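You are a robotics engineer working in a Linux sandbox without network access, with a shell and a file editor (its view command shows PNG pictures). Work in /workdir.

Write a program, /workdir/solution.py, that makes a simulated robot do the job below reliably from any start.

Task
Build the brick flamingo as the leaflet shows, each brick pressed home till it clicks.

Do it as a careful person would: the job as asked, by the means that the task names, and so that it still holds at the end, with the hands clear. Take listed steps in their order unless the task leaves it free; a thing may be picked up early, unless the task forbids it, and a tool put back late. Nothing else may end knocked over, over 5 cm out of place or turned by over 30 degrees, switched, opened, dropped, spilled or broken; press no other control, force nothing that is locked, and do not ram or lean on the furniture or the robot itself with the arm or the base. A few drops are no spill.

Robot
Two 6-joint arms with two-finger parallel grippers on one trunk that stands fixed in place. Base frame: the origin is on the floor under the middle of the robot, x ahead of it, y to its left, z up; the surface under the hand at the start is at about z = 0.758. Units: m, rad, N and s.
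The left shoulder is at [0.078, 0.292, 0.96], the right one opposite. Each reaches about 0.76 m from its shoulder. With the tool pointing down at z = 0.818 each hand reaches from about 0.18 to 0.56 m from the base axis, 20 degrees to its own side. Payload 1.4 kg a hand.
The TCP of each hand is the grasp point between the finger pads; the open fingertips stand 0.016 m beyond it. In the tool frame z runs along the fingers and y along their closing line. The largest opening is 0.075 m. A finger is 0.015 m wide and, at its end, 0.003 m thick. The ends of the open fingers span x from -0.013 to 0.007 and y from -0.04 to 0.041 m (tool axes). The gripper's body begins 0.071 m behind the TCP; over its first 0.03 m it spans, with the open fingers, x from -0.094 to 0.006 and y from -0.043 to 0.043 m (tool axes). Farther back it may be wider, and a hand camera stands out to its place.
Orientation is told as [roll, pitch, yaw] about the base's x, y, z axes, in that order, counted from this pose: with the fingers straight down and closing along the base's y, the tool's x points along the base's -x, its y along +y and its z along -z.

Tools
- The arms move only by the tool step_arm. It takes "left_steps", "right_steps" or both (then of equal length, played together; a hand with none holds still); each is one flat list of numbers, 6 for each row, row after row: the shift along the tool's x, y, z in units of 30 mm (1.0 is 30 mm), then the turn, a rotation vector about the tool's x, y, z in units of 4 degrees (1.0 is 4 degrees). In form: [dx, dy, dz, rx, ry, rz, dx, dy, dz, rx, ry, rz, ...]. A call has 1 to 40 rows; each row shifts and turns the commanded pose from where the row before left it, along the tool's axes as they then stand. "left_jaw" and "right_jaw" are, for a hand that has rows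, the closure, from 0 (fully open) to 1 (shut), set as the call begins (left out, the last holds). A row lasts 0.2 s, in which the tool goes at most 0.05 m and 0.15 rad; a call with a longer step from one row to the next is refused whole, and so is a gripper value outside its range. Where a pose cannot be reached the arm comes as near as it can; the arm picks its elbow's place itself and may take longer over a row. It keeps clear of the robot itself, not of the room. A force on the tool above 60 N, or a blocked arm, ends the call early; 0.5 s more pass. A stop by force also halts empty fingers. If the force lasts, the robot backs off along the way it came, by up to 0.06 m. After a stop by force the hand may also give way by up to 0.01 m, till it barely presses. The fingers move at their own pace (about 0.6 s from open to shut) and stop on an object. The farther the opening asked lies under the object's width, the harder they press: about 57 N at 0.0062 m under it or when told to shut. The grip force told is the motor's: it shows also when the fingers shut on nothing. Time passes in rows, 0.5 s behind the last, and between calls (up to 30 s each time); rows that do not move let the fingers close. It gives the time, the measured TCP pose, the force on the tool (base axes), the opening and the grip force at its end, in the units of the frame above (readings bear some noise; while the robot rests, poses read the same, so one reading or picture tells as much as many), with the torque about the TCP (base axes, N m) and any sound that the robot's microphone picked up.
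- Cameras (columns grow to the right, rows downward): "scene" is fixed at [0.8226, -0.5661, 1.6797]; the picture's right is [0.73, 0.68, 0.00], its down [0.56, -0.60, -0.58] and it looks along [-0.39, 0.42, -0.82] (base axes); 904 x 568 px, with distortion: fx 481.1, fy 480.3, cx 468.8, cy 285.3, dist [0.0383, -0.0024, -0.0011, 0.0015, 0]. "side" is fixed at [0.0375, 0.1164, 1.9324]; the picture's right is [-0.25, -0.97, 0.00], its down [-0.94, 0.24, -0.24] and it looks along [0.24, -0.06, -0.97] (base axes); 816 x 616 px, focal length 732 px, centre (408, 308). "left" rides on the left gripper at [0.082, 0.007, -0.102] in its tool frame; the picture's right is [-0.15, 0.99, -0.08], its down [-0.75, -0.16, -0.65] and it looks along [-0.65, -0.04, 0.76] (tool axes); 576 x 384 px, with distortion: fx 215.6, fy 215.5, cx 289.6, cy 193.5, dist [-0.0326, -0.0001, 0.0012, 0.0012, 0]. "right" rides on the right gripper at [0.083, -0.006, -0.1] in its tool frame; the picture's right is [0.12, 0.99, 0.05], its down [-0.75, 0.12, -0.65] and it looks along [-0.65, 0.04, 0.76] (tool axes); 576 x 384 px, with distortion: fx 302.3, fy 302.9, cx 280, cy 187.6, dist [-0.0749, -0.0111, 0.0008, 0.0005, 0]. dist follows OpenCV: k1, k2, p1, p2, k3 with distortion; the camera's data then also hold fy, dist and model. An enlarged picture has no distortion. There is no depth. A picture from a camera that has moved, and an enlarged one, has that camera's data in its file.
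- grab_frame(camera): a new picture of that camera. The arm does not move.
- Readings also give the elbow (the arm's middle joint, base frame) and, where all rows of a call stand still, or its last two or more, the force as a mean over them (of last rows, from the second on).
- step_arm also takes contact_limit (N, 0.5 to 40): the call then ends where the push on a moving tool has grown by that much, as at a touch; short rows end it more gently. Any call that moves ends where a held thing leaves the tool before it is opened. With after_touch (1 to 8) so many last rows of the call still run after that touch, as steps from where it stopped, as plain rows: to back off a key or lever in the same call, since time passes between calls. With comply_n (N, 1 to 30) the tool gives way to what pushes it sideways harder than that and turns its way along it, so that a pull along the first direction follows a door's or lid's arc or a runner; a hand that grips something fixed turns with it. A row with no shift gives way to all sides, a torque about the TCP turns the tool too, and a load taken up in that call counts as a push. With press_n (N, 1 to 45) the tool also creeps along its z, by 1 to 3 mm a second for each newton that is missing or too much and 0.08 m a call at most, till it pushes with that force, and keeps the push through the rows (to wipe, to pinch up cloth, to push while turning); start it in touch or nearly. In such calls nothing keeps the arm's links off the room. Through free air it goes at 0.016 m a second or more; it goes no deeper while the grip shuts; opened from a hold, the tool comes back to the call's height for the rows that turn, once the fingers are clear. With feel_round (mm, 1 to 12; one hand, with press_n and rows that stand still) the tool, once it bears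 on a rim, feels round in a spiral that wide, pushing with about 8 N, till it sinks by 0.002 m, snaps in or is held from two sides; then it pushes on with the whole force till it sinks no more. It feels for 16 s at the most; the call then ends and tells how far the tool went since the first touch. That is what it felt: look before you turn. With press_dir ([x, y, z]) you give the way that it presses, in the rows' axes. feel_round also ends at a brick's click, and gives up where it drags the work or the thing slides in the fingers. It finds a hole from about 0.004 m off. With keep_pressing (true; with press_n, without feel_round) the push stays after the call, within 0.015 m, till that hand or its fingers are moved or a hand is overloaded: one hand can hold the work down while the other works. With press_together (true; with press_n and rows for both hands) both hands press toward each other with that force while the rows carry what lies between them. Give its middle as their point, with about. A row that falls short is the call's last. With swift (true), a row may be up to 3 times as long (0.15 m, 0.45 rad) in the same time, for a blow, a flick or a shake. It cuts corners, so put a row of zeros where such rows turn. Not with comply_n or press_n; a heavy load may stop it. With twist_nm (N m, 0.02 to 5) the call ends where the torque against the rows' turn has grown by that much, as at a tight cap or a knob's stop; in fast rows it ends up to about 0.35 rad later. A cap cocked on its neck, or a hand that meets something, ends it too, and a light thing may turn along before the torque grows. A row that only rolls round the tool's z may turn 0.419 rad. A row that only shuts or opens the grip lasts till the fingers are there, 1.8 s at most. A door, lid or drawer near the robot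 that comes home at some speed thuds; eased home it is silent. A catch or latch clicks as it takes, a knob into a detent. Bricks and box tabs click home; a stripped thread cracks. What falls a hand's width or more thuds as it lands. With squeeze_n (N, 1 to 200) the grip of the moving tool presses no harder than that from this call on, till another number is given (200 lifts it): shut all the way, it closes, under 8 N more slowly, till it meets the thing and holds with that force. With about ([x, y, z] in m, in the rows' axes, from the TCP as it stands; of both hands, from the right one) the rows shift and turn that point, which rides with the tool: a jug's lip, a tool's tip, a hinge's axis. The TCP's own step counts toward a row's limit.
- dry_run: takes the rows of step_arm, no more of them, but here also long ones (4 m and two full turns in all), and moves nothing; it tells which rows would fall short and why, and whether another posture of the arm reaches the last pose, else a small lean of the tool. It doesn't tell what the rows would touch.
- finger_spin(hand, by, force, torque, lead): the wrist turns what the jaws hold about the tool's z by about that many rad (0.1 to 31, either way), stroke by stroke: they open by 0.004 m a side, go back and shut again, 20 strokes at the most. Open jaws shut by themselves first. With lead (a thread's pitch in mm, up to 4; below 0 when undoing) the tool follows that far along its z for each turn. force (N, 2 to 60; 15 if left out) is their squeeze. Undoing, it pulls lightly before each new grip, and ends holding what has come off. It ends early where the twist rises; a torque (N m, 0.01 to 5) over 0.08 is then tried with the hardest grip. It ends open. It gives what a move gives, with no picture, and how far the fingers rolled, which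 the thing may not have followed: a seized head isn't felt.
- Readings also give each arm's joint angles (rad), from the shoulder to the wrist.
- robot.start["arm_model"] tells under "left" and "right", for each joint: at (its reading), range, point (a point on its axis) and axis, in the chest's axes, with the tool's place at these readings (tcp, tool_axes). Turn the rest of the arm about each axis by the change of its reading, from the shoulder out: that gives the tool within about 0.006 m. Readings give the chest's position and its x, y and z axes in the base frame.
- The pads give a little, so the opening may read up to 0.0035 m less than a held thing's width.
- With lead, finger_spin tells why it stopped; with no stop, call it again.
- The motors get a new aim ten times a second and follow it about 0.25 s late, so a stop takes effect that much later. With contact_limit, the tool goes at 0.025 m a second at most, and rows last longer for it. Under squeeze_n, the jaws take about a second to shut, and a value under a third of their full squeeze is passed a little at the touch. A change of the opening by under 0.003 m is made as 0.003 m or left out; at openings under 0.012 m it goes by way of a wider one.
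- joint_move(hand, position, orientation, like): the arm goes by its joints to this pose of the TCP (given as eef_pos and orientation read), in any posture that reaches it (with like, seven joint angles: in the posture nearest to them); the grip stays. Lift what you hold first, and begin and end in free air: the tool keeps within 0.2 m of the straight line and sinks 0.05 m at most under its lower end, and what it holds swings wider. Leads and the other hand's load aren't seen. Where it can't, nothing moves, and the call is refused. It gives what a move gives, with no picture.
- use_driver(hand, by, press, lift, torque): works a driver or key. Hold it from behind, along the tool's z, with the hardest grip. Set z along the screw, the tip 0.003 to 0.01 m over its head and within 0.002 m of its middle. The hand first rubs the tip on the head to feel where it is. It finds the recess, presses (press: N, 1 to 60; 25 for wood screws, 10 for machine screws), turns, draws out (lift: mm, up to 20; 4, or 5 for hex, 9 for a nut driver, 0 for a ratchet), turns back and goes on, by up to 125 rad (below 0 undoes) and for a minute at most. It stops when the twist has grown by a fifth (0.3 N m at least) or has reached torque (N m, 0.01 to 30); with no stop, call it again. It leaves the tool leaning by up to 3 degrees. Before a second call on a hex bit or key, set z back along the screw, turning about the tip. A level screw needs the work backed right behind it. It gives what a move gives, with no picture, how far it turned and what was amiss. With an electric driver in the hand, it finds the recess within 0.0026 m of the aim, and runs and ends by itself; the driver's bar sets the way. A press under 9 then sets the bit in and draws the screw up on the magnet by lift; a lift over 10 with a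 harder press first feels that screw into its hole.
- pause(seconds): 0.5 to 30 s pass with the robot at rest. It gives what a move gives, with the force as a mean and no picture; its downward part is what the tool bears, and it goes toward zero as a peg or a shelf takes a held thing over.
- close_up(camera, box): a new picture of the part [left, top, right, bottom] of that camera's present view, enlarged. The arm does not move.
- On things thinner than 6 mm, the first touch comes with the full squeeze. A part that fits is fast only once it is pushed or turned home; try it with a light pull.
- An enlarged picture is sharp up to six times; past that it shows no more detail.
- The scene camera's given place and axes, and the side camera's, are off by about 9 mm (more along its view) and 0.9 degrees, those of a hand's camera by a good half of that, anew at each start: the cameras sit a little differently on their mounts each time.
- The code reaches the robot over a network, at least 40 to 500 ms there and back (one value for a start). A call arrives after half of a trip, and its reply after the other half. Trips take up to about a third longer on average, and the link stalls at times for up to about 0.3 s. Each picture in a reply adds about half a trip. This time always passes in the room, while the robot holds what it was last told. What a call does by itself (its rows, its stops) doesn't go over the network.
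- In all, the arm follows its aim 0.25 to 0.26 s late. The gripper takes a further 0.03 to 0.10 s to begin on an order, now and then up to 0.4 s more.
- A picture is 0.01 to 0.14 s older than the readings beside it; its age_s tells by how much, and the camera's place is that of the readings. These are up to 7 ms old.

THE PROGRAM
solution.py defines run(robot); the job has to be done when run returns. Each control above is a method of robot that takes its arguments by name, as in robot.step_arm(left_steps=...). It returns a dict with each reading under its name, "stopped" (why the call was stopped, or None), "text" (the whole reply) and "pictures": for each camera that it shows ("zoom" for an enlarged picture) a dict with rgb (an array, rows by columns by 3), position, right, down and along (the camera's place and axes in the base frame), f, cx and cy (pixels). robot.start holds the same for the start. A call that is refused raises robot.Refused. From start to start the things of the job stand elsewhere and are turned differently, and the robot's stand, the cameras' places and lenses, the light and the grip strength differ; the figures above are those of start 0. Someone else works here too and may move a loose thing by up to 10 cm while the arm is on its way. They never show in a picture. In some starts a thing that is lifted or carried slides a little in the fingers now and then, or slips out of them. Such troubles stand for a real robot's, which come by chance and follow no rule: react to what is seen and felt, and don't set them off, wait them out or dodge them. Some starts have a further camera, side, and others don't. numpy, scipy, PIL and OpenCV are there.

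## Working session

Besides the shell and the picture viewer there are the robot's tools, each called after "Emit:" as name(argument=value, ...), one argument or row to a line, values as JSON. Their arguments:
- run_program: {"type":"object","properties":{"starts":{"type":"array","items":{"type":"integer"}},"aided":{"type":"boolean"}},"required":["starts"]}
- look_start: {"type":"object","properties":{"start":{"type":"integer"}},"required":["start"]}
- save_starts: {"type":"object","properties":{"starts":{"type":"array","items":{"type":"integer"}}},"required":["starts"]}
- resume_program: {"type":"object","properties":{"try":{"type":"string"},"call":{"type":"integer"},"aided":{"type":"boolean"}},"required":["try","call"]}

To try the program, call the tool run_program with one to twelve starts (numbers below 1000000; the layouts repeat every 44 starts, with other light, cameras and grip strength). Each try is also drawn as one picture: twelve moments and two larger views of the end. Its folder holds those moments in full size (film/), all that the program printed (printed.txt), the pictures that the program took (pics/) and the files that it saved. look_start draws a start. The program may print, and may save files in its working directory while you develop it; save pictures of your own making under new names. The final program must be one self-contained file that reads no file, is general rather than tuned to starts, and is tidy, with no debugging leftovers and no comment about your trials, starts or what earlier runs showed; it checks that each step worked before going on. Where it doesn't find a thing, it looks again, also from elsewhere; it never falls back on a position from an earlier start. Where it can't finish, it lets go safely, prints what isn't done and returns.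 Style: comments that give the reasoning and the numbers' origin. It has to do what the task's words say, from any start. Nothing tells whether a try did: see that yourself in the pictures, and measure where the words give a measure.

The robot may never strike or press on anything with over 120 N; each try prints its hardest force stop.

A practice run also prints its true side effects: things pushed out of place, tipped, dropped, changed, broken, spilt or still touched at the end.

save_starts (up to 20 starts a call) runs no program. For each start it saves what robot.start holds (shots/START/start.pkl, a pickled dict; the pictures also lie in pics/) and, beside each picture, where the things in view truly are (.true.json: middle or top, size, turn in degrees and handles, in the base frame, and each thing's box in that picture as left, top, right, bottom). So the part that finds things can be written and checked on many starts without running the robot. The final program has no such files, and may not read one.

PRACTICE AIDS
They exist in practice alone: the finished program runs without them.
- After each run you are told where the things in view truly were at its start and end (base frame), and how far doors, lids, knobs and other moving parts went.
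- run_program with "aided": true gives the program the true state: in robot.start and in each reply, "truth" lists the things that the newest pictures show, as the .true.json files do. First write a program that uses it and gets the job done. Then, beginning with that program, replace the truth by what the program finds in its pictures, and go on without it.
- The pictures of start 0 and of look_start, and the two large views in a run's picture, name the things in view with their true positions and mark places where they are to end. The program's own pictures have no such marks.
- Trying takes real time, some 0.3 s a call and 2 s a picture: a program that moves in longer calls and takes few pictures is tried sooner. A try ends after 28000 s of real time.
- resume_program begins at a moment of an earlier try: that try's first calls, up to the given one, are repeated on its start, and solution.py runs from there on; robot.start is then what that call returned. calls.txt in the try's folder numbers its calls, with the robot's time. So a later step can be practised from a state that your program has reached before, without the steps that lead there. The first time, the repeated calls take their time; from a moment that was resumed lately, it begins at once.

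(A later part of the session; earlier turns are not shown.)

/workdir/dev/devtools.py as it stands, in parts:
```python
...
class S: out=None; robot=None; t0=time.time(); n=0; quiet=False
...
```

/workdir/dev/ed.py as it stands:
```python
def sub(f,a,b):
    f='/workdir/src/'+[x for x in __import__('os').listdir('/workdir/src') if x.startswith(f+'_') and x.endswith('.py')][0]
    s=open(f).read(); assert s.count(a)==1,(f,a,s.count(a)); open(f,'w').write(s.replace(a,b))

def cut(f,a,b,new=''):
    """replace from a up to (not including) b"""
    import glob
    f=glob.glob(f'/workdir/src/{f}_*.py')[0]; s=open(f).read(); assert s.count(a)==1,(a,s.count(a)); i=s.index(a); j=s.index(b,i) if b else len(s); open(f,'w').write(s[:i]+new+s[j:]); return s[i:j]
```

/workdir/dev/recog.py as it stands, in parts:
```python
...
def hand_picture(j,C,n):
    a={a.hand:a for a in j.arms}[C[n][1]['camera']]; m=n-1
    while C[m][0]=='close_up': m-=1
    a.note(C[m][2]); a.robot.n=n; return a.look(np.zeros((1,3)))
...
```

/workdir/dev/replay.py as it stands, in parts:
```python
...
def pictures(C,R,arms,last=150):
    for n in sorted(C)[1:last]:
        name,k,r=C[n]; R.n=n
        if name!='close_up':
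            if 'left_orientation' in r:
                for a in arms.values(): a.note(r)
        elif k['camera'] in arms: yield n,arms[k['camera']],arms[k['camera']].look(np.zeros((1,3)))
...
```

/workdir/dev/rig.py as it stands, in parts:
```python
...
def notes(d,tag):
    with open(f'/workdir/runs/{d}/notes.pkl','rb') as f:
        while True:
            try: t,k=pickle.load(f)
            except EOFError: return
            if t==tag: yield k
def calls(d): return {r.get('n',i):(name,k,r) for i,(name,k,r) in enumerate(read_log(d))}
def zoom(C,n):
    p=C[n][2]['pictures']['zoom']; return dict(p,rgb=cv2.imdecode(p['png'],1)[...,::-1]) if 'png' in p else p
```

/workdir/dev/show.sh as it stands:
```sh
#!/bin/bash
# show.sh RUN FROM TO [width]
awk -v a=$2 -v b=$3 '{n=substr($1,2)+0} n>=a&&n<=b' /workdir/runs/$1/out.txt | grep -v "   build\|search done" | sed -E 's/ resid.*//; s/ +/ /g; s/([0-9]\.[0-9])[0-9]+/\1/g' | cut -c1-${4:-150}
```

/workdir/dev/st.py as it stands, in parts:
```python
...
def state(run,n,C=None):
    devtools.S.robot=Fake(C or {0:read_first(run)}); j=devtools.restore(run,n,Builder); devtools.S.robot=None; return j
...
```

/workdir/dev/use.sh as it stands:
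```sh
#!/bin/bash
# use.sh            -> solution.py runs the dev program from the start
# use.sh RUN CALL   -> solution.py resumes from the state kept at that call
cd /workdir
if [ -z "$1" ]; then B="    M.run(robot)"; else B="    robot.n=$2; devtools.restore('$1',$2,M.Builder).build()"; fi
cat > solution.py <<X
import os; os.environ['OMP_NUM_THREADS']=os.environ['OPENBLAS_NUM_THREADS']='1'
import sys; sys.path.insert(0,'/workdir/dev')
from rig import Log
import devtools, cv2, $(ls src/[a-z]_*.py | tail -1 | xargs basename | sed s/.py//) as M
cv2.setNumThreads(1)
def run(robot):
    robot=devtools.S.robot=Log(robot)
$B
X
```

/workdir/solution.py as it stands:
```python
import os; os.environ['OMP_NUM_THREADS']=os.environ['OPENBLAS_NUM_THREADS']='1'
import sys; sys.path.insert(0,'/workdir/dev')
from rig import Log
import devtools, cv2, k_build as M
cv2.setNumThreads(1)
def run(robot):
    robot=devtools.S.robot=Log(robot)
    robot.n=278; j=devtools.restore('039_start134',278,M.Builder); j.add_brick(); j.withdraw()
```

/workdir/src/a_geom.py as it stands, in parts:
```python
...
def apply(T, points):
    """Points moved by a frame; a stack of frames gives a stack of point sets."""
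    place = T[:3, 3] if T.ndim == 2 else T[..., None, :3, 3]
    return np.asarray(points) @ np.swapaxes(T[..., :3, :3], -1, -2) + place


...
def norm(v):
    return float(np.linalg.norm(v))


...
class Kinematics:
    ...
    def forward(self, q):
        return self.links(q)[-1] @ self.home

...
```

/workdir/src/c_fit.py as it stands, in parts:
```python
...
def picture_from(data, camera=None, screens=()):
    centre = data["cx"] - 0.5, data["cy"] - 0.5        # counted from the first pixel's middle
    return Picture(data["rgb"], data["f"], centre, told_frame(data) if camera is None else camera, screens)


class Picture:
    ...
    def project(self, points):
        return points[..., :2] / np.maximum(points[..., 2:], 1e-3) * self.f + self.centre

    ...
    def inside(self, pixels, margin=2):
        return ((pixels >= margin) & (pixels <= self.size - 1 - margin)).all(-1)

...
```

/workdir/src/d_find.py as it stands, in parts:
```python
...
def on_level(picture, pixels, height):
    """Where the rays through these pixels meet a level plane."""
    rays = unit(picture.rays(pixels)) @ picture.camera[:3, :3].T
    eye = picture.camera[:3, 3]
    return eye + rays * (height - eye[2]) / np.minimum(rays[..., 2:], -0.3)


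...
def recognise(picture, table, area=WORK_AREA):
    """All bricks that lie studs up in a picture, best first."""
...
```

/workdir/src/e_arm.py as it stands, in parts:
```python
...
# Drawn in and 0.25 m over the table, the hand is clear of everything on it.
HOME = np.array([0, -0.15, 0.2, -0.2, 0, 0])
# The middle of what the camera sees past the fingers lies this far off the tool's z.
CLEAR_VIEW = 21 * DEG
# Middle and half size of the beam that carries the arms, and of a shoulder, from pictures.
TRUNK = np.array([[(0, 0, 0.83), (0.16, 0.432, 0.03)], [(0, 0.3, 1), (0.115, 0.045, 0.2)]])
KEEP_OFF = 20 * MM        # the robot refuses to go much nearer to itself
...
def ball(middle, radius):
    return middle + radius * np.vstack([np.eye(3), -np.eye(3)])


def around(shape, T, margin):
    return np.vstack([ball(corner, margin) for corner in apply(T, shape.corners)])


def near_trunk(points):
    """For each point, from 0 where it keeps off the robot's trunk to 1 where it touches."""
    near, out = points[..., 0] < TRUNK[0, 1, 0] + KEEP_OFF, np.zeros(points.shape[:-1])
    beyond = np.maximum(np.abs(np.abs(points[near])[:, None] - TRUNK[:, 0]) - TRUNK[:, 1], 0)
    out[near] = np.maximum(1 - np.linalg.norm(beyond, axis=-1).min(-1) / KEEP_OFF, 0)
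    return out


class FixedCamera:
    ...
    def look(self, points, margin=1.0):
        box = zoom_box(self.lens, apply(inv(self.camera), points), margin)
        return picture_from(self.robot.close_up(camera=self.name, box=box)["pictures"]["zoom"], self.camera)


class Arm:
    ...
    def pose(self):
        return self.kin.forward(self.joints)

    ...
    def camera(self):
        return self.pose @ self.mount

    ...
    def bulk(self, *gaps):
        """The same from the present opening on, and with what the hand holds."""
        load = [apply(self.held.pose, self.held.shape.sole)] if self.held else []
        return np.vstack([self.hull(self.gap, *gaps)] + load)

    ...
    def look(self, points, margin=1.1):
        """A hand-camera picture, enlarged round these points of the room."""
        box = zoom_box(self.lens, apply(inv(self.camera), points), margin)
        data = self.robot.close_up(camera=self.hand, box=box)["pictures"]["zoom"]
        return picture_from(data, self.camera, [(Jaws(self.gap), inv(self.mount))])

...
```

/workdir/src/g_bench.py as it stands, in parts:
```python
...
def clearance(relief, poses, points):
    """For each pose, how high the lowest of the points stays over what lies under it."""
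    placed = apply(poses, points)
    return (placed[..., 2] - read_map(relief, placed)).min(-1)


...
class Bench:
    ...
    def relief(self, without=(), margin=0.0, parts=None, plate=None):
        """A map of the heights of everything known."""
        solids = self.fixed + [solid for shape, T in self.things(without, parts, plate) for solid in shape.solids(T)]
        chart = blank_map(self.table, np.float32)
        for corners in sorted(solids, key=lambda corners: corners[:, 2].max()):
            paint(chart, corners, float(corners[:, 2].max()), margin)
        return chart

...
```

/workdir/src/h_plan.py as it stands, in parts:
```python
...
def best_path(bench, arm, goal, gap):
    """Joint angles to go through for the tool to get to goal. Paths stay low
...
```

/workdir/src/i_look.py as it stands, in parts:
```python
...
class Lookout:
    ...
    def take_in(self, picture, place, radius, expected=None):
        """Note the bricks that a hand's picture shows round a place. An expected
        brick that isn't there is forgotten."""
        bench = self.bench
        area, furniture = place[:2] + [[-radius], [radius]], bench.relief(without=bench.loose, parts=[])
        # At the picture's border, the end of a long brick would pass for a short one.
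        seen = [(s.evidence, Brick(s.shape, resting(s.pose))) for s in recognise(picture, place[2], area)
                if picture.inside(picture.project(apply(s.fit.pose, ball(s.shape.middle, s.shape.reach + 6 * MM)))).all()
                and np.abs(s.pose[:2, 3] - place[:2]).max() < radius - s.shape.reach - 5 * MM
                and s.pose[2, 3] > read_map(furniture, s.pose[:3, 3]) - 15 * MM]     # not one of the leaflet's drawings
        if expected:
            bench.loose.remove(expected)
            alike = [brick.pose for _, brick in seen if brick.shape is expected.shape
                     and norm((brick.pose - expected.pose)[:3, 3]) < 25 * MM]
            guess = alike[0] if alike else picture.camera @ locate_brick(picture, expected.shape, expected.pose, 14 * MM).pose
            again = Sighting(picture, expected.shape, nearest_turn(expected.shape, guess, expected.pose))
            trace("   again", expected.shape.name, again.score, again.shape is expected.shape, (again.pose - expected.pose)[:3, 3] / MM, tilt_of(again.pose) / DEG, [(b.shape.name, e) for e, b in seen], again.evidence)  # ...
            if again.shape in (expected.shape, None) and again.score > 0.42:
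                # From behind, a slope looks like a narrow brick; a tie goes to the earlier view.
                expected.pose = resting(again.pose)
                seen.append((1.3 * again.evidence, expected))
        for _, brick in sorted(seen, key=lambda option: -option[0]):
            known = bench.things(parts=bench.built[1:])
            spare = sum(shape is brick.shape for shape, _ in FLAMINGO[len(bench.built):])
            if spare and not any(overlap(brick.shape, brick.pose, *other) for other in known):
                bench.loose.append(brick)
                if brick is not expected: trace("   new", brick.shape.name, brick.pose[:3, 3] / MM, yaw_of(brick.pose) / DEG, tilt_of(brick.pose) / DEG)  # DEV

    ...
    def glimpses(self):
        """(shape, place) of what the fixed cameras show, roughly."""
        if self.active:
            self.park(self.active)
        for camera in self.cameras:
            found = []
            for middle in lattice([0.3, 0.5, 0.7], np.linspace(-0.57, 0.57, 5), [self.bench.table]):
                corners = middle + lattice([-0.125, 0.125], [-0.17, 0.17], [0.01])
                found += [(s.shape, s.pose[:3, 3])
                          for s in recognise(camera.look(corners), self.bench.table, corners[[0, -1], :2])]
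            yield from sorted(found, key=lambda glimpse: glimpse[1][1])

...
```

View /workdir/runs/039_start133/film.png

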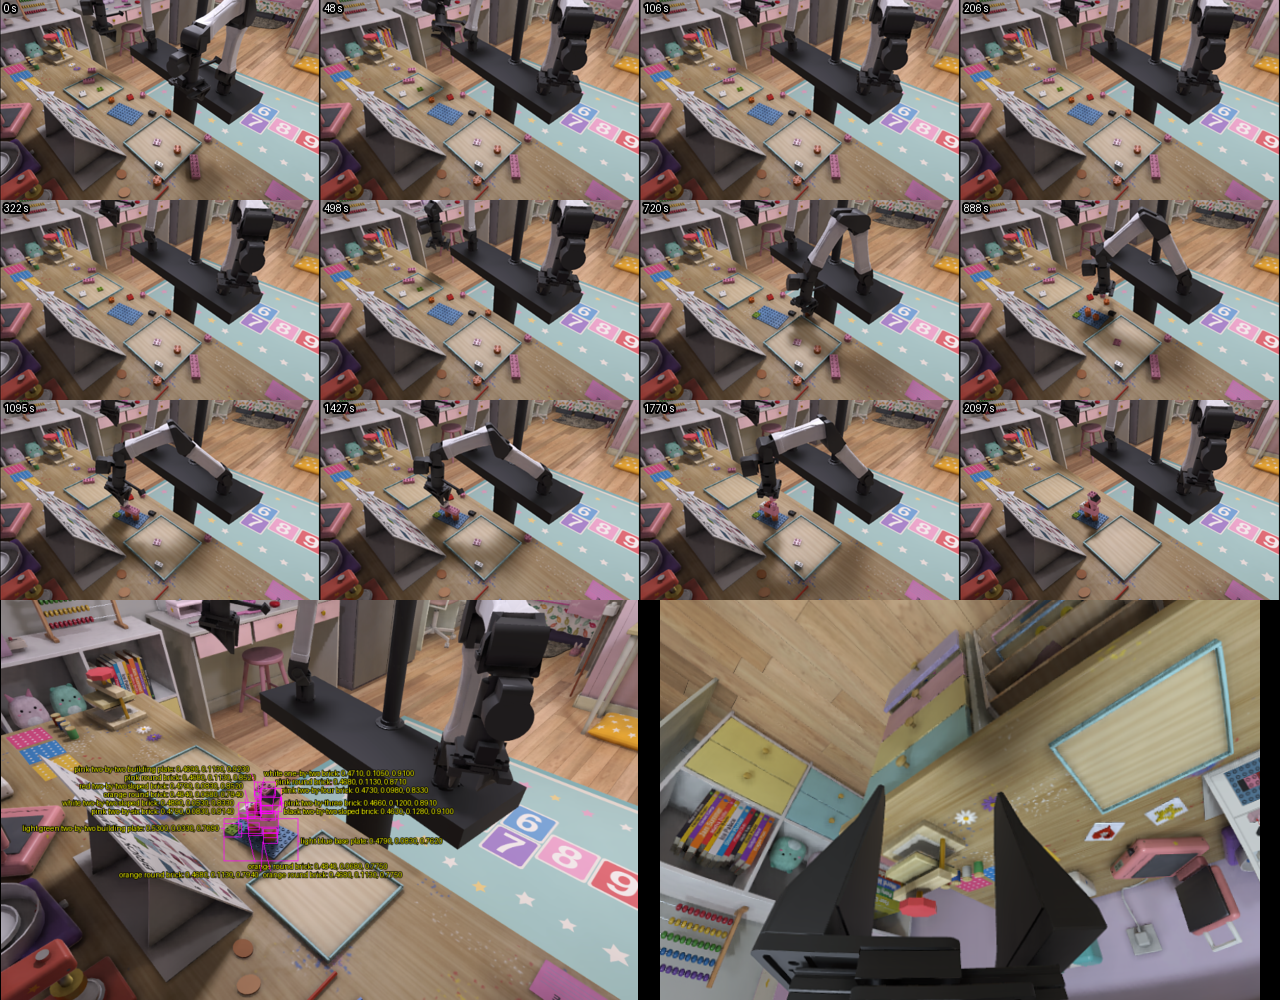

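```bash
cd /workdir && cat dev/recog.py; cat src/d_find.py; dev/show.sh 039_start133 660 700 170 | tail -8; sed -n 660,700p runs/039_start133/calls.txt | cut -c1-110
```

```text
"""recog.py RUN N... : what recognise finds in logged hand pictures"""
import sys; sys.path.insert(0,'/workdir/dev')
from st import *
def hand_picture(j,C,n):
    a={a.hand:a for a in j.arms}[C[n][1]['camera']]; m=n-1
    while C[m][0]=='close_up': m-=1
    a.note(C[m][2]); a.robot.n=n; return a.look(np.zeros((1,3)))
if __name__=='__main__':
    devtools.S.quiet=True
    run=sys.argv[1]; C=calls(run); j=state(run,[k['n'] for k in notes(run,'state')][1],C)
    ns=[int(n) for n in sys.argv[2:] if '-' not in n]+[n for a in sys.argv[2:] if '-' in a for n in range(*map(int,a.split('-'))) if C[n][0]=='close_up' and C[n][1]['camera'] in('left','right')]
    for n in ns:
        r=[(s.shape.name,(s.pose[:3,3]/MM).round().tolist(),round(s.score,2)) for s in recognise(hand_picture(j,C,n),j.bench.table)]
        if r or len(ns)<10: print(n,r)
from c_fit import *


# ----------------------------------------------------------------------------
# Finding bricks: studs first, then the shape that carries them
# ----------------------------------------------------------------------------

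WORK_AREA = np.array([[0.10, -0.80], [0.92, 0.80]])   # the table within the arms' reach
MAP_STEP = 0.6 * MM                                   # pixel size of the view from above

# Hue (degrees), saturation, and logarithm of the brightness against the surroundings:
# as the cameras usually show them, and how much light and colour cast make them vary.
COLOURS = {"pink": [(-22, 0.42, 0), (13, 0.08, 0.35)], "red": [(1, 0.81, -0.61), (8, 0.12, 0.35)],
           "orange": [(22, 0.85, -0.33), (6, 0.15, 0.35)], "green": [(75, 0.72, -0.43), (10, 0.13, 0.35)],
           "blue": [(208, 0.45, -0.2), (12, 0.1, 0.35)], "white": [(30, 0.1, 0.22), (110, 0.09, 0.3)],
           "black": [(30, 0.12, -1.42), (110, 0.11, 0.3)]}
FORMS = list({shape.build: shape for shape in SHAPES[1:]}.values())     # one of each, whatever its colour


def on_level(picture, pixels, height):
    """Where the rays through these pixels meet a level plane."""
    rays = unit(picture.rays(pixels)) @ picture.camera[:3, :3].T
    eye = picture.camera[:3, 3]
    return eye + rays * (height - eye[2]) / np.minimum(rays[..., 2:], -0.3)


def lens(f, centre):
    return np.array([[f, 0, centre[0]], [0, f, centre[1]], [0, 0, 1]])


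def from_above(picture, height, area):
    """The picture as its camera would take it when turned straight down, where
    all stud tops at this height are circles of one size. None if it shows
    nothing of the area."""
    seen = on_level(picture, lattice(*[np.linspace(0, n, 5) for n in picture.size]), height)[:, :2]
    low, high = np.maximum(seen.min(0), area[0]), np.minimum(seen.max(0), area[1])
    if (high - low).min() < 2 * PITCH:
        return None
    eye = picture.camera[:3, 3]
    camera = frame(np.diag([1.0, -1.0, -1.0]), eye)
    f, centre = (eye[2] - height) / MAP_STEP, np.array([eye[0] - low[0], high[1] - eye[1]]) / MAP_STEP
    warp = lens(picture.f, picture.centre) @ (inv(picture.camera) @ camera)[:3, :3] @ inv(lens(f, centre))
    source = picture.smooth(0.7) if picture.f > 1.5 * f else picture.rgb
    rgb = cv2.warpPerspective(source, warp, tuple(((high - low) / MAP_STEP).astype(int)),
                              flags=cv2.INTER_LINEAR | cv2.WARP_INVERSE_MAP)
    return Picture(rgb, f, centre, camera)


def find_studs(view):
    """Middles and strengths of the double rings that hollow studs show from
    above; the middles as x + iy, in pixels from the point under the camera."""
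    y, x = np.mgrid[-11:12, -11:12]
    radius, angle = np.hypot(x, y), np.arctan2(y, x)
    rings = sum(np.exp(-0.5 * ((radius - r / MAP_STEP) / 0.7) ** 2) / r
                for r in (STUD_RADIUS - STUD_BEVEL, HOLE_RADIUS - STUD_BEVEL))
    field = view.directions(0)
    match = sum(cv2.filter2D(field[..., k] * view.legible, -1, rings * wave(2 * angle))
                for k, wave in enumerate((np.cos, np.sin))) / cv2.filter2D(view.legible, -1, rings)
    rows, columns = np.nonzero((match > 0.33) & (match == cv2.dilate(match, np.ones((21, 21)))))
    return (np.c_[columns, rows] - view.centre) @ [1, -1j], match[rows, columns]


def stud_grids(studs, strength):
    """Groups of studs that stand on one square grid, each as {cell: stud's index}."""
    pitch = PITCH / MAP_STEP
    pairs = np.argwhere(np.triu(np.abs(np.abs(studs[:, None] - studs) / pitch - 1) < 0.17))
    taken = set()
    for i, j in sorted(pairs, key=lambda pair: -strength[pair].min()):
        if i in taken or j in taken:
            continue
        grid, queue, step = {0j: i, 1 + 0j: j}, [0j, 1 + 0j], studs[j] - studs[i]
        for cell in queue:
            for way in (1, 1j, -1, -1j):
                here = studs[grid[cell]]
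                ahead = here - studs[grid[cell - way]] if cell - way in grid else step * way
                miss = np.abs(studs - here - ahead)
                if cell + way not in grid and miss.min() < 0.17 * pitch and miss.argmin() not in grid.values():
                    grid[cell + way] = miss.argmin()
                    queue.append(cell + way)
        if len(grid) > 2:
            taken.update(grid.values())
        yield grid


def kind_of(form, outline, pose):
    """Of the bricks with this form, the one whose colour lies inside the outline; or None."""
    picture, pixels = outline.picture, outline.draw(pose)[0]
    rim = pixels[~outline.on_stud]
    inside, around = (sample(picture.rgb, [rim + share * (rim.mean(0) - rim) for share in shares])
                      for shares in ((0.1, 0.2, 0.35), (-0.3, -0.6)))
    # A face that mirrors a lamp looks pale, so only the darker half counts. That may
    # lie in deep shade, which the studs never do.
    faces, studs = inside[inside.sum(2) <= np.median(inside.sum(2))], sample(picture.rgb, [pixels[outline.on_stud]])[0]
    rgb, around = (np.median(faces, 0) + np.median(studs, 0)) / 2, np.median(around, (0, 1))
    hue, saturation, _ = cv2.cvtColor(rgb[None, None] / 255, cv2.COLOR_RGB2HSV)[0, 0]
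    values = np.array([wrap(hue - 60, 360) + 60, saturation, np.log((rgb.mean() + 1) / (around.mean() + 1))])
    odd = {name: np.square((values - usual) / spread).sum() for name, (usual, spread) in COLOURS.items()}
    kind = min((kind for kind in SHAPES if kind.build == form.build), key=lambda kind: odd[kind.colour])
    return kind if odd[kind.colour] < min(*odd.values(), 17) + 8 else None


def placements(grid, studs, strength, view, forms):
    """The (shape, frame in the room) pairs that would explain a grid of studs."""
    options = []
    for shape in forms:
        own = shape.studs.centres @ [1, 1j]
        cells = np.round((own - own[0]) / PITCH)
        for way in (1, 1j, -1, -1j)[:4 // shape.symmetry]:
            for origin in {seen - cell * way for seen in grid for cell in cells}:
                pairs = [(k, grid[at]) for k, at in enumerate(origin + cells * way) if at in grid]
                if len(pairs) >= 2:
                    mine, theirs = np.array(pairs).T
                    support = strength[theirs].sum() - 0.3 * len(pairs) - 0.1 * (len(own) - len(pairs))
                    options.append((support, shape, own[mine], studs[theirs]))
    options.sort(key=lambda option: -option[0])
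    for support, shape, own, seen in options[:8]:
        if support > options[0][0] - 0.3:
            # The grid's apparent size tells how far below the camera it lies.
            gain, origin = np.linalg.lstsq(np.vander(own, 2), seen, rcond=None)[0]
            middle = origin / abs(gain)
            place = view.camera[:3, 3] + [middle.real, middle.imag, -view.f / abs(gain) - shape.studs.top]
            yield shape, shift(*place) @ turn(EZ * np.angle(gain))


class Sighting:
    """A brick as one picture shows it; its shape is None where the picture doesn't bear it out."""

    def __init__(self, picture, form, guess):
        pose = inv(picture.camera) @ guess
        trust = belief(15 * MM, np.array([6, 6, 10]) * DEG)
        self.fit = fit = Fit(picture, [(form, np.eye(4))], pose, prior=(pose, trust))
        self.pose, self.evidence = picture.camera @ fit.pose, fit.evidence
        self.score = min(fit.outline.score(fit.pose, part) for part in (fit.outline.on_stud, ~fit.outline.on_stud))
        # Seen edge-on, any long line would pass for a row of studs.
        steep = unit(inv(fit.pose)[:3, 3] - form.height * EZ)[2] > np.sin(24 * DEG)
        good = self.score > 0.5 and steep and fit.outline.share > 0.45
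        self.shape = kind_of(form, fit.outline, fit.pose) if good else None


def at_height(picture, guess, height):
    """The guess moved along its line of sight to this height; None if that is far.
    From afar a grid's size says little; the table's height says more."""
    eye = picture.camera[:3, 3]
    ray = guess[:3, 3] - eye
    if abs(height - guess[2, 3]) < 0.12 * abs(ray[2]) and unit(ray)[2] < -0.4:
        return frame(guess[:3, :3], eye + ray * (height - eye[2]) / ray[2])
    return None


def recognise(picture, table, area=WORK_AREA):
    """All bricks that lie studs up in a picture, best first."""
    view = from_above(picture, table + 22 * MM, area)
    if view is None:
        return []
    studs, strength = find_studs(view)
    found = []
    for grid in stud_grids(studs, strength):
        ranked = []
        for shape, guess in placements(grid, studs, strength, view, FORMS if len(grid) <= 16 else []):
            guess = at_height(picture, guess, np.clip(guess[2, 3], table - 8 * MM, table + 12 * MM))
            if guess is not None:
                pose = inv(picture.camera) @ guess
                score, pose = Outline(picture, [(shape, np.eye(4))], pose, most=400).slide(pose, 1 * MM, 1.5)
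                ranked.append((score, shape, picture.camera @ pose))
        ranked.sort(key=lambda option: -option[0])
        tried = [Sighting(picture, shape, guess) for score, shape, guess in ranked[:4]
                 if score > max(0.2, 0.6 * ranked[0][0])]
        found += sorted((sighting for sighting in tried if sighting.shape), key=lambda sighting: sighting.evidence)[-1:]
    return sorted(found, key=lambda sighting: -sighting.evidence)


def locate(picture, parts, guess, radius, screens=(), trust=None):
    """Fit a group of bricks that lies within radius of a guessed frame in the room."""
    pose = inv(picture.camera) @ guess
    step = max(2.0, radius * picture.f / pose[2, 3] / 12)
    pose = Outline(picture, parts, pose, screens, most=700).slide(pose, radius, step)[1]
    prior = None if trust is None else (pose, trust)
    rough = Fit(picture, parts, pose, screens, prior, blur=max(3.0, 1.2 * MM * picture.f / pose[2, 3]))
    return Fit(picture, parts, rough.pose, screens, prior, blur=1.5)


def locate_brick(picture, shape, guess, radius):
    """One stud off, most edges of a long brick still match; so those places are tried, too."""
    parts = [(shape, np.eye(4))]
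    fit, most = locate(picture, parts, guess, radius), (shape.build[0] - 1) // 2
    others = [Fit(picture, parts, fit.pose @ shift(studs * PITCH)) for studs in range(-most, most + 1) if studs]
    return max([fit] + [other for other in others if other.score > fit.score], key=lambda option: option.evidence)


def locate_level(picture, parts, guess, radius, screens=()):
    """The same for the model. Held level at first, it can't tip till one layer passes for the next."""
    level = locate(picture, parts, guess, radius, screens, belief(10 * MM, np.array([0.1, 0.1, 5]) * DEG))
    return Fit(picture, parts, level.pose, screens, blur=1.5)


def best_fit(fits, enough):
    """The first of the fits that scores well enough, or else the best."""
    tried = []
    for fit in fits:
        tried.append(fit)
        if fit.score > enough:
            break
    return max(tried, key=lambda fit: fit.score)


def recognise_build(picture, table, parts, like, screens=()):
    """The fit of the base plate and the parts on it, wherever in the picture; or None."""
    view = from_above(picture, table + BASE.studs.top, WORK_AREA)
    if view is None:
        return None
    studs, strength = find_studs(view)
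    guesses = [at_height(picture, guess, np.clip(guess[2, 3], table - 30 * MM, table + 30 * MM))
               for grid in stud_grids(studs, strength) if len(grid) > 12
               for _, guess in placements(grid, studs, strength, view, [BASE])]
    fits = [locate(picture, parts, nearest_turn(BASE, guess, like) @ way, 2 * MM, screens)
            for guess in guesses if guess is not None for way in BASE.turns[:1 + (len(parts) > 2)]]
    fits.append(locate(picture, parts, like, 10 * MM, screens))
    # One stud off, most studs still match; the plate's rim does not.
    rims = [fit.outline.score(fit.pose, ~fit.outline.on_stud) for fit in fits]
    trace("   build", [(fit.score, rim) for fit, rim in zip(fits, rims)])  # DEV
    good = [(fit.score + rim, fit) for fit, rim in zip(fits, rims) if min(fit.score, rim) > 0.62]
    return max(good, key=lambda option: option[0])[1] if good else None
#668 measure 0.6 0.8 off [-0.1 -0.0 -0.1 0.2 0.2 -0.2] slip [-0.0 0.0 0.0] place [-0.0 0.0 -0.0 -0.0] F 2.2
#672 left [1.4 -1.9 1.0 0.3 0.0 0.3]
#672 BUILT 5
#672 -- state, built 5 t 1046 cpu 78.8
#697 new pink 2x6 brick [422 482 757] -130 0
#697 plan (2.3)
#697 pick left pink 2x6 brick [422 482 757] lean [0.0] twist 0 pad [8.0 -0.0 20] [0.5 0.7 -0.0 -0.7 -0.0 0.3]
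#699 again pink 2x6 brick 0.8 True [0.0 -1.2 -1.8] 0.8 ((pink 2x6 brick 391)) 391
660 928.0 s close_up
661 932.9 s step_arm
662 932.9 s close_up
663 937.6 s step_arm
664 937.7 s close_up
665 939.4 s step_arm
666 939.5 s close_up
667 943.4 s step_arm
668 943.5 s close_up
669 944.6 s step_arm
670 945.8 s step_arm
671 948.0 s step_arm
672 948.1 s close_up
673 953.1 s step_arm
674 953.9 s joint_move
675 954.0 s close_up
676 954.2 s close_up
677 954.5 s close_up
678 954.8 s close_up
679 955.2 s close_up
680 955.6 s close_up
681 956.0 s close_up
682 956.5 s close_up
683 956.9 s close_up
684 957.3 s close_up
685 957.6 s close_up
686 958.0 s close_up
687 958.4 s close_up
688 958.6 s close_up
689 958.8 s close_up
690 960.8 s step_arm
691 960.9 s close_up
692 962.1 s step_arm
693 962.1 s close_up
694 963.4 s step_arm
695 963.5 s close_up
696 965.7 s step_arm
697 965.8 s close_up
698 968.5 s step_arm
699 968.6 s close_up
700 970.7 s step_arm
```

```bash
cd /workdir && cat dev/st.py; cat > /tmp/g.py <<'E'
import sys; sys.path.insert(0,'/workdir/dev')
from recog import *
devtools.S.quiet=True
run='039_start133'; C=calls(run); j=state(run,482,C)
cam=j.cameras[0]
for n in C:
    if C[n][0]=='close_up' and C[n][1]['camera']=='scene':
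        p=picture_from(zoom(C,n),cam.camera)
        r=[(s.shape.name,(s.pose[:3,3]/MM).round().tolist(),round(s.score,2)) for s in recognise(p,j.bench.table) if norm(s.pose[:2,3]-[.422,.482])<.09]
        if r: print(n,r)
for n in list(range(100,140))+[691,693,695,697]:
    if C[n][0]=='close_up' and C[n][1]['camera']=='left':
        p=hand_picture(j,C,n)
        print(n,(on_level(p,p.size/2,.757)*1000).round(),[(s.shape.name,(s.pose[:3,3]/MM).round().tolist(),round(s.score,2)) for s in recognise(p,j.bench.table)])
E
python3 /tmp/g.py
```

```text
"""offline state loader"""
import sys; sys.path.insert(0,'/workdir/dev')
from cal_data import *
from viz import *
import devtools, k_build
from k_build import *
def state(run,n,C=None):
    devtools.S.robot=Fake(C or {0:read_first(run)}); j=devtools.restore(run,n,Builder); devtools.S.robot=None; return j
def read_first(run):
    with open(f'/workdir/runs/{run}/log.pkl','rb') as f: return pickle.load(f)
def mapview(run,B,extra=None,w=900,crop=None):
    colours=list(notes(run,'chart'))[-1]['colours']
    im=colours[...,::-1].copy(); im[B.clutter>0]=(im[B.clutter>0]*.4+np.array([0,0,150])).astype(np.uint8)
    cv2.drawContours(im,cv2.findContours(B.top,cv2.RETR_EXTERNAL,cv2.CHAIN_APPROX_SIMPLE)[0],-1,(255,255,0),1)
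    for s in B.fixed[:1]: cv2.polylines(im,[cv2.convexHull(cells_of(s))],True,(255,0,0),2)
    for sh,T in [(b.shape,b.pose) for b in B.loose]+[(BASE,B.plate)]+(extra or []): cv2.polylines(im,[cv2.convexHull(cells_of(apply(T,sh.corners)))],True,(0,255,0),2)
    im=np.ascontiguousarray(im.transpose(1,0,2)[::-1,::-1]); return cv2.resize(im,(w,w*im.shape[0]//im.shape[1]),interpolation=cv2.INTER_AREA)
devtools.S.quiet=False
66 [('pink 2x3 brick', [402.0, 445.0, 733.0], 0.81)]
67 [('pink 2x6 brick', [416.0, 463.0, 731.0], 0.71)]
71 [('pink 2x6 brick', [416.0, 464.0, 732.0], 0.72)]
72 [('pink 2x6 brick', [417.0, 464.0, 733.0], 0.72)]
77 [('pink 2x6 brick', [417.0, 464.0, 733.0], 0.73)]
298 [('pink 2x3 brick', [402.0, 445.0, 734.0], 0.8)]
299 [('pink 2x6 brick', [416.0, 464.0, 732.0], 0.71)]
303 [('pink 2x6 brick', [416.0, 464.0, 732.0], 0.72)]
304 [('pink 2x6 brick', [417.0, 464.0, 733.0], 0.73)]
309 [('pink 2x6 brick', [416.0, 464.0, 732.0], 0.73)]
678 [('pink 2x3 brick', [402.0, 446.0, 734.0], 0.8)]
679 [('pink 2x6 brick', [417.0, 464.0, 733.0], 0.72)]
683 [('pink 2x6 brick', [417.0, 464.0, 733.0], 0.73)]
684 [('pink 2x6 brick', [417.0, 464.0, 733.0], 0.73)]
689 [('pink 2x6 brick', [416.0, 464.0, 732.0], 0.73)]
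101 [403. 364. 757.] [('pink 2x4 brick', [414.0, 469.0, 755.0], 0.96), ('pink 2x2 plate', [468.0, 298.0, 758.0], 0.9), ('orange round brick', [428.0, 385.0, 760.0], 0.85)]
103 [505. 373. 757.] [('pink 2x2 plate', [468.0, 298.0, 760.0], 0.8), ('white slope', [540.0, 395.0, 760.0], 0.79), ('orange round brick', [574.0, 436.0, 756.0], 0.71)]
105 [257. 408. 757.] [('pink round brick', [276.0, 419.0, 757.0], 0.82)]
107 [390. 443. 757.] [('pink 2x6 brick', [422.0, 481.0, 756.0], 0.85)]
109 [389. 443. 757.] [('pink 2x6 brick', [423.0, 481.0, 756.0], 0.86)]
111 [394. 450. 757.] [('pink 2x6 brick', [422.0, 483.0, 756.0], 0.87)]
113 [407. 464. 757.] [('pink 2x6 brick', [421.0, 483.0, 757.0], 0.8)]
130 [417. 108. 757.] [('black slope', [378.0, 132.0, 757.0], 0.78)]
132 [398. 444. 757.] [('pink 2x6 brick', [421.0, 483.0, 755.0], 0.93), ('orange round brick', [426.0, 386.0, 759.0], 0.86)]
134 [399. 443. 757.] [('pink 2x6 brick', [422.0, 482.0, 754.0], 0.93), ('orange round brick', [426.0, 386.0, 759.0], 0.84)]
136 [400. 443. 757.] [('pink 2x6 brick', [421.0, 482.0, 754.0], 0.92), ('orange round brick', [426.0, 385.0, 759.0], 0.86)]
138 [400. 442. 757.] [('pink 2x6 brick', [421.0, 483.0, 754.0], 0.92), ('orange round brick', [425.0, 386.0, 759.0], 0.85)]
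691 [381. 434. 757.] [('pink 2x6 brick', [422.0, 481.0, 754.0], 0.95)]
693 [381. 434. 757.] [('pink 2x6 brick', [423.0, 481.0, 754.0], 0.96)]
695 [386. 440. 757.] [('pink 2x6 brick', [422.0, 483.0, 754.0], 0.95)]
697 [397. 450. 757.] [('pink 2x6 brick', [422.0, 482.0, 757.0], 0.97)]
```

```bash
cd /workdir && python3 - <<'E'
import sys; sys.path.insert(0,'dev')
from ed import *
sub('i','''if picture.inside(picture.project(apply(s.fit.pose, ball(s.shape.middle, s.shape.reach + 6 * MM)))).all()''','''if picture.inside(picture.project(around(s.shape, s.fit.pose, 11 * MM))).all()''')
sub('i','''                found += [(s.shape, s.pose[:3, 3])
                          for s in recognise(camera.look(corners), self.bench.table, corners[[0, -1], :2])]
''','''                picture = camera.look(corners)
                found += [(s.shape, on_level(picture, picture.project(s.fit.pose[:3, 3]), self.bench.table))
                          for s in recognise(picture, self.bench.table, corners[[0, -1], :2])]
''')
E
cat > /tmp/g.py <<'E'
import sys,json,glob; sys.path.insert(0,'/workdir/dev')
from recog import *
devtools.S.quiet=True
for run in ['039_start133','039_start134','039_start109','039_start116','039_start121']:
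    C=calls(run); j=state(run,[k['n'] for k in notes(run,'state')][1],C)
    cam=j.cameras[0]; A=[];B=[]
    for n in C:
        if n<80 and C[n][0]=='close_up' and C[n][1]['camera']=='scene':
            p=picture_from(zoom(C,n),cam.camera)
            for s in recognise(p,j.bench.table):
                b=min(j.bench.loose,key=lambda b:norm((b.pose-s.pose)[:3,3]))
                if b.shape is s.shape:
                    A.append((s.pose-b.pose)[:3,3]); B.append(on_level(p,p.project(s.fit.pose[:3,3]),j.bench.table)-b.pose[:3,3])
    print(run,len(A),np.median(A,0)/MM,np.median(B,0)/MM,np.percentile(np.linalg.norm(A,axis=1),[50,90])/MM,np.percentile(np.linalg.norm(B,axis=1),[50,90])/MM)
E
python3 /tmp/g.py; grep -c "tight path" runs/039_*/out.txt; grep -h "fell short" runs/039_*/out.txt | cut -c1-220
```

```text
039_start133 53 [ -4.16 -15.01 -14.71] [ 2.31 -3.88 -1.21] [21.46 30.26] [ 8.73 11.76]
039_start134 44 [-20.36  -0.33   2.6 ] [-21.7    2.9   -1.32] [21.72 24.79] [22.6  27.93]
039_start109 43 [15.32 -3.39  7.44] [ 17.99 -11.82  -2.4 ] [17.26 23.68] [20.75 25.63]
039_start116 36 [ 2.82 13.7   2.11] [ 4.74 16.02 -0.07] [14.58 18.27] [16.93 21.63]
039_start121 55 [  6.85  -5.22 -16.15] [ 14.68 -13.28  -0.49] [19.29 22.11] [20.8  28.87]
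runs/039_start108/out.txt:0
runs/039_start109/out.txt:0
runs/039_start114/out.txt:0
runs/039_start116/out.txt:0
runs/039_start117/out.txt:7
runs/039_start118/out.txt:1
runs/039_start119/out.txt:15
runs/039_start120/out.txt:0
runs/039_start121/out.txt:0
runs/039_start126/out.txt:0
runs/039_start133/out.txt:0
runs/039_start134/out.txt:8
#20    fell short the left arm stopped: ['left hand out of reach, approached as far as the arm can']
#42    fell short the right arm stopped: ['right hand out of reach, approached as far as the arm can']
#42    fell short the right arm stopped: ['right hand out of reach, approached as far as the arm can']
```

```bash
cd /workdir && for r in 117 119 134; do grep -h "leaflet\|calibrated\|fingers" runs/039_start$r/out.txt; grep -B1 -A1 "tight path" runs/039_start$r/out.txt | cut -c1-150 | head -24; done; grep -l "fell short" runs/039_*/out.txt
```

```text
#3 left fingers 1.16 [-0.22 -0.39 -4.31 -0.03 0.10 0.31]
#6 right fingers 1.19 [2.85 3.16 -4.98 0.05 0.28 0.27]
#53 calibrated [1.54 1.75 2.66 0.81 1.64 1.43 1.97 1.29 1.64 1.51 7.52] [400 177 765] 82.4 ([-0.10 -0.57 -0.15 -2.18 -1.24 -0.18] [-0.53 0.09 0.48 4.47 -3.88 0.31])
#79 leaflet [550 180] 6 14.4 11.1
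#53 calibrated [1.54 1.75 2.66 0.81 1.64 1.43 1.97 1.29 1.64 1.51 7.52] [400 177 765] 82.4 ([-0.10 -0.57 -0.15 -2.18 -1.24 -0.18] [-0.53 0.09 0.48 4.4
#65    tight path 39.1
#79 leaflet [550 180] 6 14.4 11.1
#96    tight path 51.3
#98    new orange round brick [431 -334 763] -110 0
--
#108    new pink 2x2 plate [474 44 766] -102 0
#108    tight path 63.2
#112    new pink round brick [515 124 768] -163 0
--
#227 pick right orange round brick [431 -334 763] lean [10] twist 0 pad [0.00 -0.00 13] [0.03 0.72 0.13 -0.78 -0.16 1.18]
#229    tight path 40.8
#231    again orange round brick 0.775 True [-0.41 -2.49 1.24] 1.53 ((orange round brick 110)) 110
--
#252 pick left orange round brick [280 97 767] lean [0.00] twist 0 pad [0.00 0.00 13] [-0.86 0.45 0.53 -0.98 0.00 -1.23]
#252    tight path 68.9
#256    again orange round brick 0.784 True [8.61 -9.58 0.14] 0.239 ((orange round brick 104)) 104
--
#478 pick right red slope [488 -124 767] lean [0.00] twist 0 pad [-3.00 0.00 13] [0.43 0.94 -0.35 -0.59 -0.00 1.15]
#480    tight path 41.2
#482    again red slope 0.789 True [0.74 -0.37 1.12] 0.853 ((red slope 138)) 138
--
#498 pick left red slope [281 96 767] lean [0.00] twist 0 pad [-3.00 0.00 13] [-0.71 0.53 0.39 -0.92 0.00 0.18]
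#498    tight path 70.7
#3 left fingers 1.18 [-0.04 -9.40 -5.89 -0.06 -0.12 0.20]
#6 right fingers 1.16 [-0.29 1.39 -0.53 0.04 -0.01 -0.21]
#52 calibrated [1.43 1.11 1.10 0.91 1.16 1.06 1.01 0.92 0.68 1.36 1.48 2.53] [417 169 751] -75.6 ([0.27 0.04 0.04 -1.81 1.13 -1.26] [-0.37 0.09 0.10 0.07 0.77 -0.50])
#78 leaflet [580 204] 12 21.8 15.4
#6 right fingers 1.16 [-0.29 1.39 -0.53 0.04 -0.01 -0.21]
#6    tight path 20.9
#8    build ((0.0281 -0.0279))
--
#15    build ((0.666 0.727) (0.585 0.681) (0.528 0.626) (0.831 1.1) (0.207 0.538) (0.107 0.286) (0.124 0.399) (0.144 0.384) (0.0847 0.19) (0.169 0.561
#15    tight path 32.8
#19    build ((0.0425 0.1))
--
#37    build ((0.885 1.08) (0.885 1.08))
#37    tight path 32.2
#41    build ((0.841 1.07) (0.841 1.07))
--
#52 calibrated [1.43 1.11 1.10 0.91 1.16 1.06 1.01 0.92 0.68 1.36 1.48 2.53] [417 169 751] -75.6 ([0.27 0.04 0.04 -1.81 1.13 -1.26] [-0.37 0.09 0.10 0
#66    tight path 28.5
#78 leaflet [580 204] 12 21.8 15.4
#78    tight path 47.1
#97    new pink round brick [499 -210 752] -167 0
--
#103    new orange round brick [440 54 750] -63.7 0
#105    tight path 27.9
#107    new pink 2x4 brick [557 65 752] -43.4 0
--
#241 pick right orange round brick [489 -298 747] lean [0.00] twist 0 pad [0.00 0.00 13] [-0.09 0.82 -0.03 -0.79 0.00 -1.51]
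#241    tight path 72.4
#3 left fingers 1.15 [-1.69 -8.02 -7.88 0.02 -0.03 0.81]
#6 right fingers 1.16 [3.52 -2.36 5.03 0.09 0.08 -0.34]
#35 calibrated [1.62 2.72 0.97 0.89 1.48 2.21 2.60 0.71 0.53 0.56 0.82 0.82] [464 -127 757] -84.1 ([0.49 0.07 0.05 0.05 0.29 -3.36] [-0.34 -0.03 0.10 -0.21 -0.48 -3.10])
#61 leaflet [600 -96] -6 15.8 10.1
#108    new pink round brick [343 244 757] -124 0
#123    tight path 23.4
#135    new pink 2x6 brick [536 229 759] -98.4 0
--
#188 pick right orange round brick [564 -124 758] lean [0.00] twist 0 pad [0.00 0.00 16] [0.26 1.23 -0.88 -0.35 -0.00 -1.93]
#188    tight path 34.8
#192    again orange round brick 0.755 True [-1.51 2.85 -0.67] 0.86 ((orange round brick 104)) 104
--
#314 pick right orange round brick [340 -47 759] lean [0.00] twist 0 pad [0.00 0.00 13] [0.83 0.70 0.14 -0.84 -0.00 1.01]
#314    tight path 34.1
#318    again orange round brick 0.81 True [1.66 3.43 -0.94] 0.422 ((orange round brick 108)) 108
--
#347 pick left pink 2x6 brick [536 229 759] lean [0.00] twist 0 pad [0.00 0.00 13] [-0.22 1.02 -0.46 -0.56 0.00 -1.49]
#349    tight path 20
#351    again pink 2x6 brick 0.0518 False [-13 0.46 -5.59] 7.37 ((pink 2x4 brick 244)) -203
--
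#353 -- state, built 5 t 838 cpu 53.3
#371    tight path 25.5
#390    new pink 2x3 brick [405 -33 757] -176 0
#413    tight path 20.3
#417    again pink 2x2 plate 1.07 True [-1.61 -1.08 -2.19] 0.857 ((pink 2x2 plate 176)) 176
--
#452 pick right pink 2x6 brick [448 145 760] lean [30] twist 0 pad [8.00 -0.00 16] [0.89 1.11 -0.62 -0.99 -0.18 -0.31]
#452    tight path 33.3
runs/039_start109/out.txt
runs/039_start117/out.txt
runs/039_start119/out.txt
```

```bash
cd /workdir && cat > /tmp/g.py <<'E'
import sys,json,glob; sys.path.insert(0,'/workdir/dev')
from recog import *
devtools.S.quiet=True
for run,n in [('039_start134',314),('039_start117',252),('039_start119',241)]:
    j=state(run,n); arm=j.active; B=j.bench
    goal=arm.kin.forward(HOME + [0.7 * arm.side, 0, 0, 0, 0, 0] + arm.offsets)
    path=[arm.joints]+best_path(B,arm,goal,arm.gap); points=arm.bulk(arm.gap)
    poses = arm.kin.forward(np.vstack([np.linspace(a, b, int(np.abs(b - a) @ [20, 20, 20, 10, 10, 5]) + 2)[1:] for a, b in zip(path, path[1:])]))
    print(run,arm.hand,len(path)); print(clearance(B.relief(),poses,points)/MM); nt=near_trunk(apply(poses,points)); print(nt.max(1)); k=np.unravel_index(nt.argmax(),nt.shape); print(apply(poses,points)[k],points[k[1]])
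E
python3 /tmp/g.py
```

```text
039_start134 left 3
[ 47.87  51.72  53.13  58.93  58.49  56.15  58.68  57.56  56.96  60.97  64.95  72.24  80.56  95.93  99.45 102.94 106.41 109.85 113.26 116.65 120.02 123.35 126.67 129.95
 133.21 136.45 139.65 142.83 145.99 149.12 152.22 155.3  158.34 161.37 164.36 167.33 170.28 173.19 176.08 178.94 181.78 184.59 187.37 190.03 192.66 195.26 197.84 200.39
 202.92 205.42 207.89 210.34 212.77 215.16 217.54 219.88 222.2  224.49 226.76 229.   231.22 233.41 235.57 237.7  239.81 241.89 243.94 245.97 247.71 249.24]
[0.   0.   0.   0.   0.   0.   0.   0.   0.   0.   0.   0.   0.   0.   0.   0.   0.   0.   0.   0.   0.   0.   0.   0.   0.   0.   0.   0.   0.   0.   0.   0.   0.
 0.   0.   0.   0.   0.   0.   0.   0.   0.   0.   0.   0.   0.   0.   0.   0.   0.   0.   0.   0.   0.   0.   0.   0.   0.   0.   0.   0.   0.   0.   0.   0.   0.
 0.   0.21 0.49 0.65]
[0.12 0.35 1.12] [ 0.12 -0.01 -0.12]
039_start117 right 3
[ 36.81  40.98  45.11  49.21  53.28  57.32  61.32  65.13  68.91  72.66  76.39  80.09  83.76  87.4   91.02  84.38  98.16 101.68 105.18 108.64 112.08 115.48 118.85 122.19
 125.5  128.78 132.03 135.24 138.42 141.57 144.69 147.77 150.82 153.83 156.81 159.76 162.67 165.55 168.4  171.21 173.98 176.72 179.43 182.09 184.69 187.25 189.77 192.26
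 194.71 197.12 199.5  201.85 204.16 206.43 208.66 210.86 212.95 214.92 216.85 218.73 220.58 222.39 224.16 225.88 227.57 229.21 230.82 232.38 233.91 235.39 236.84 238.24
 239.61 240.93 242.22]
[0.   0.   0.   0.   0.   0.   0.   0.   0.   0.   0.   0.   0.   0.   0.   0.   0.   0.   0.   0.   0.   0.   0.   0.   0.   0.   0.   0.   0.   0.   0.   0.   0.
 0.   0.   0.   0.   0.   0.   0.   0.   0.   0.   0.   0.   0.   0.   0.   0.   0.   0.   0.   0.   0.   0.   0.   0.   0.   0.   0.   0.   0.   0.   0.   0.   0.
 0.   0.   0.   0.24 0.45 0.53 0.45 0.51 0.8 ]
[ 0.12 -0.33  1.14] [ 0.11  0.   -0.12]
039_start119 left 3
[ 50.91  55.89  60.85  43.01  47.94  56.33  61.07  65.83  70.96  79.86  91.72 103.65 108.72 113.26 124.99 131.05 131.48 120.95 125.22 129.45 149.29 156.53 160.6  164.62
 168.6  172.52 176.39 180.2  183.97 187.68 191.33 194.93 198.48 201.97 205.41 208.79 212.11 215.38 218.59 221.74 224.84 227.87 230.85 233.77 236.64 239.44 242.18 244.86
 247.49 250.05 252.56 255.   257.38]
[0.   0.   0.   0.   0.   0.   0.   0.   0.   0.   0.   0.   0.   0.   0.   0.   0.   0.   0.   0.   0.   0.   0.   0.   0.   0.   0.   0.   0.   0.   0.   0.   0.
 0.   0.   0.   0.   0.   0.   0.   0.   0.   0.   0.   0.   0.   0.   0.   0.09 0.3  0.51 0.7  0.88]
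[0.11 0.35 1.12] [ 0.13 -0.   -0.12]
```

```bash
cd /workdir && cat > /tmp/g.py <<'E'
import sys,json,glob; sys.path.insert(0,'/workdir/dev')
from recog import *
devtools.S.quiet=True
for run in sorted(glob.glob('/workdir/runs/039_*')):
    run=run.split('/')[-1]; j=state(run,None)
    for arm in j.arms:
        out=[]
        for H in [HOME,np.array([0,-.08,.13,-.2,0,0])]:
            goal=arm.kin.forward(H + [0.7 * arm.side, 0, 0, 0, 0, 0] + arm.offsets)
            out+=[near_trunk(apply(goal,arm.bulk(arm.gap))).max().round(2),(goal[:3,3]*1000).round()]
        print(run,*out)
E
python3 /tmp/g.py; python3 - <<'E'
import sys; sys.path.insert(0,'/workdir/dev')
from rig import *
for run,n,h in [('039_start109',20,'left'),('039_start117',42,'right'),('039_start119',42,'right')]:
    C=calls(run); r=C[n][2]
    print(run,{k:v for k,v in r.items() if 'reach' in k},r[h+'_eef_pos'],r[h+'_joint angles'])
E
```

```text
039_start108 0.27 [ 224.  426. 1024.] 0.0 [ 238.  437. 1026.]
039_start108 0.02 [ 229. -442. 1023.] 0.0 [ 243. -454. 1025.]
039_start109 0.0 [ 230.  441. 1025.] 0.0 [ 244.  453. 1027.]
039_start109 0.0 [ 230. -455. 1026.] 0.0 [ 244. -467. 1028.]
039_start114 0.0 [ 229.  440. 1024.] 0.0 [ 243.  452. 1026.]
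039_start114 0.11 [ 226. -442. 1024.] 0.0 [ 240. -454. 1027.]
039_start116 0.14 [ 222.  432. 1024.] 0.0 [ 236.  444. 1026.]
039_start116 0.0 [ 227. -425. 1022.] 0.0 [ 241. -437. 1024.]
039_start117 0.21 [ 227.  450. 1027.] 0.0 [ 241.  461. 1030.]
039_start117 0.81 [ 204. -419. 1025.] 0.11 [ 218. -431. 1027.]
039_start118 0.0 [ 227.  443. 1025.] 0.0 [ 241.  455. 1027.]
039_start118 0.53 [ 228. -442. 1024.] 0.0 [ 242. -454. 1027.]
039_start119 0.88 [ 225.  446. 1026.] 0.08 [ 238.  457. 1028.]
039_start119 0.0 [ 230. -443. 1024.] 0.0 [ 244. -455. 1026.]
039_start120 0.38 [ 222.  436. 1024.] 0.0 [ 237.  448. 1026.]
039_start120 0.0 [ 229. -444. 1025.] 0.0 [ 243. -456. 1027.]
039_start121 0.03 [ 228.  434. 1023.] 0.0 [ 242.  446. 1025.]
039_start121 0.1 [ 225. -444. 1024.] 0.0 [ 239. -456. 1027.]
039_start126 0.0 [ 229.  435. 1023.] 0.0 [ 243.  447. 1025.]
039_start126 0.0 [ 228. -444. 1025.] 0.0 [ 242. -456. 1027.]
039_start133 0.08 [ 231.  439. 1023.] 0.0 [ 244.  451. 1025.]
039_start133 0.31 [ 225. -446. 1026.] 0.0 [ 239. -457. 1028.]
039_start134 0.65 [ 223.  441. 1024.] 0.0 [ 237.  453. 1026.]
039_start134 0.0 [ 227. -443. 1026.] 0.0 [ 241. -454. 1028.]
039_start109 {'left hand out of reach, approached as far as the arm can': "row 14 (row 14: the arm would meet the robot's body; short by 0.009 m and 0.035 rad)"} [0.1304, -0.0122, 1.0758] [1.435, -0.333, 0.0, 1.885, 1.021, 1.981, 1.845]
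039_start117 {'right hand out of reach, approached as far as the arm can': "row 12 (row 12: the arm would meet the robot's body; short by 0.004 m and 0.017 rad)"} [0.1146, 0.0475, 1.0784] [1.468, -0.234, 0.0, 1.815, 0.976, 1.925, 1.906]
039_start119 {'right hand out of reach, approached as far as the arm can': "row 12 (row 12: the arm would meet the robot's body; short by 0.007 m and 0.017 rad)"} [0.1205, 0.0348, 1.065] [1.459, -0.281, 0.0, 1.902, 0.949, 1.948, 1.934]
```

```bash
cd /workdir && python3 - <<'E'
import sys; sys.path.insert(0,'dev')
from ed import *
sub('e','HOME = np.array([0, -0.15, 0.2, -0.2, 0, 0])','HOME = np.array([0, -0.08, 0.13, -0.2, 0, 0])')
sub('e','''# Middle and half size of the beam that carries the arms, and of a shoulder, from pictures.
TRUNK = np.array([[(0, 0, 0.83), (0.16, 0.432, 0.03)], [(0, 0.3, 1), (0.115, 0.045, 0.2)]])''','''# Middle and half size of the beam that carries the arms, of a shoulder and of the mast, from pictures.
TRUNK = np.array([[(0, 0, 0.83), (0.16, 0.432, 0.03)], [(0, 0.3, 1), (0.115, 0.045, 0.2)],
                  [(0, 0, 1.3), (0.03, 0.03, 0.45)]])''')
E
dev/use.sh; cp -r src bak/src_041
```

```text
(no output)
```

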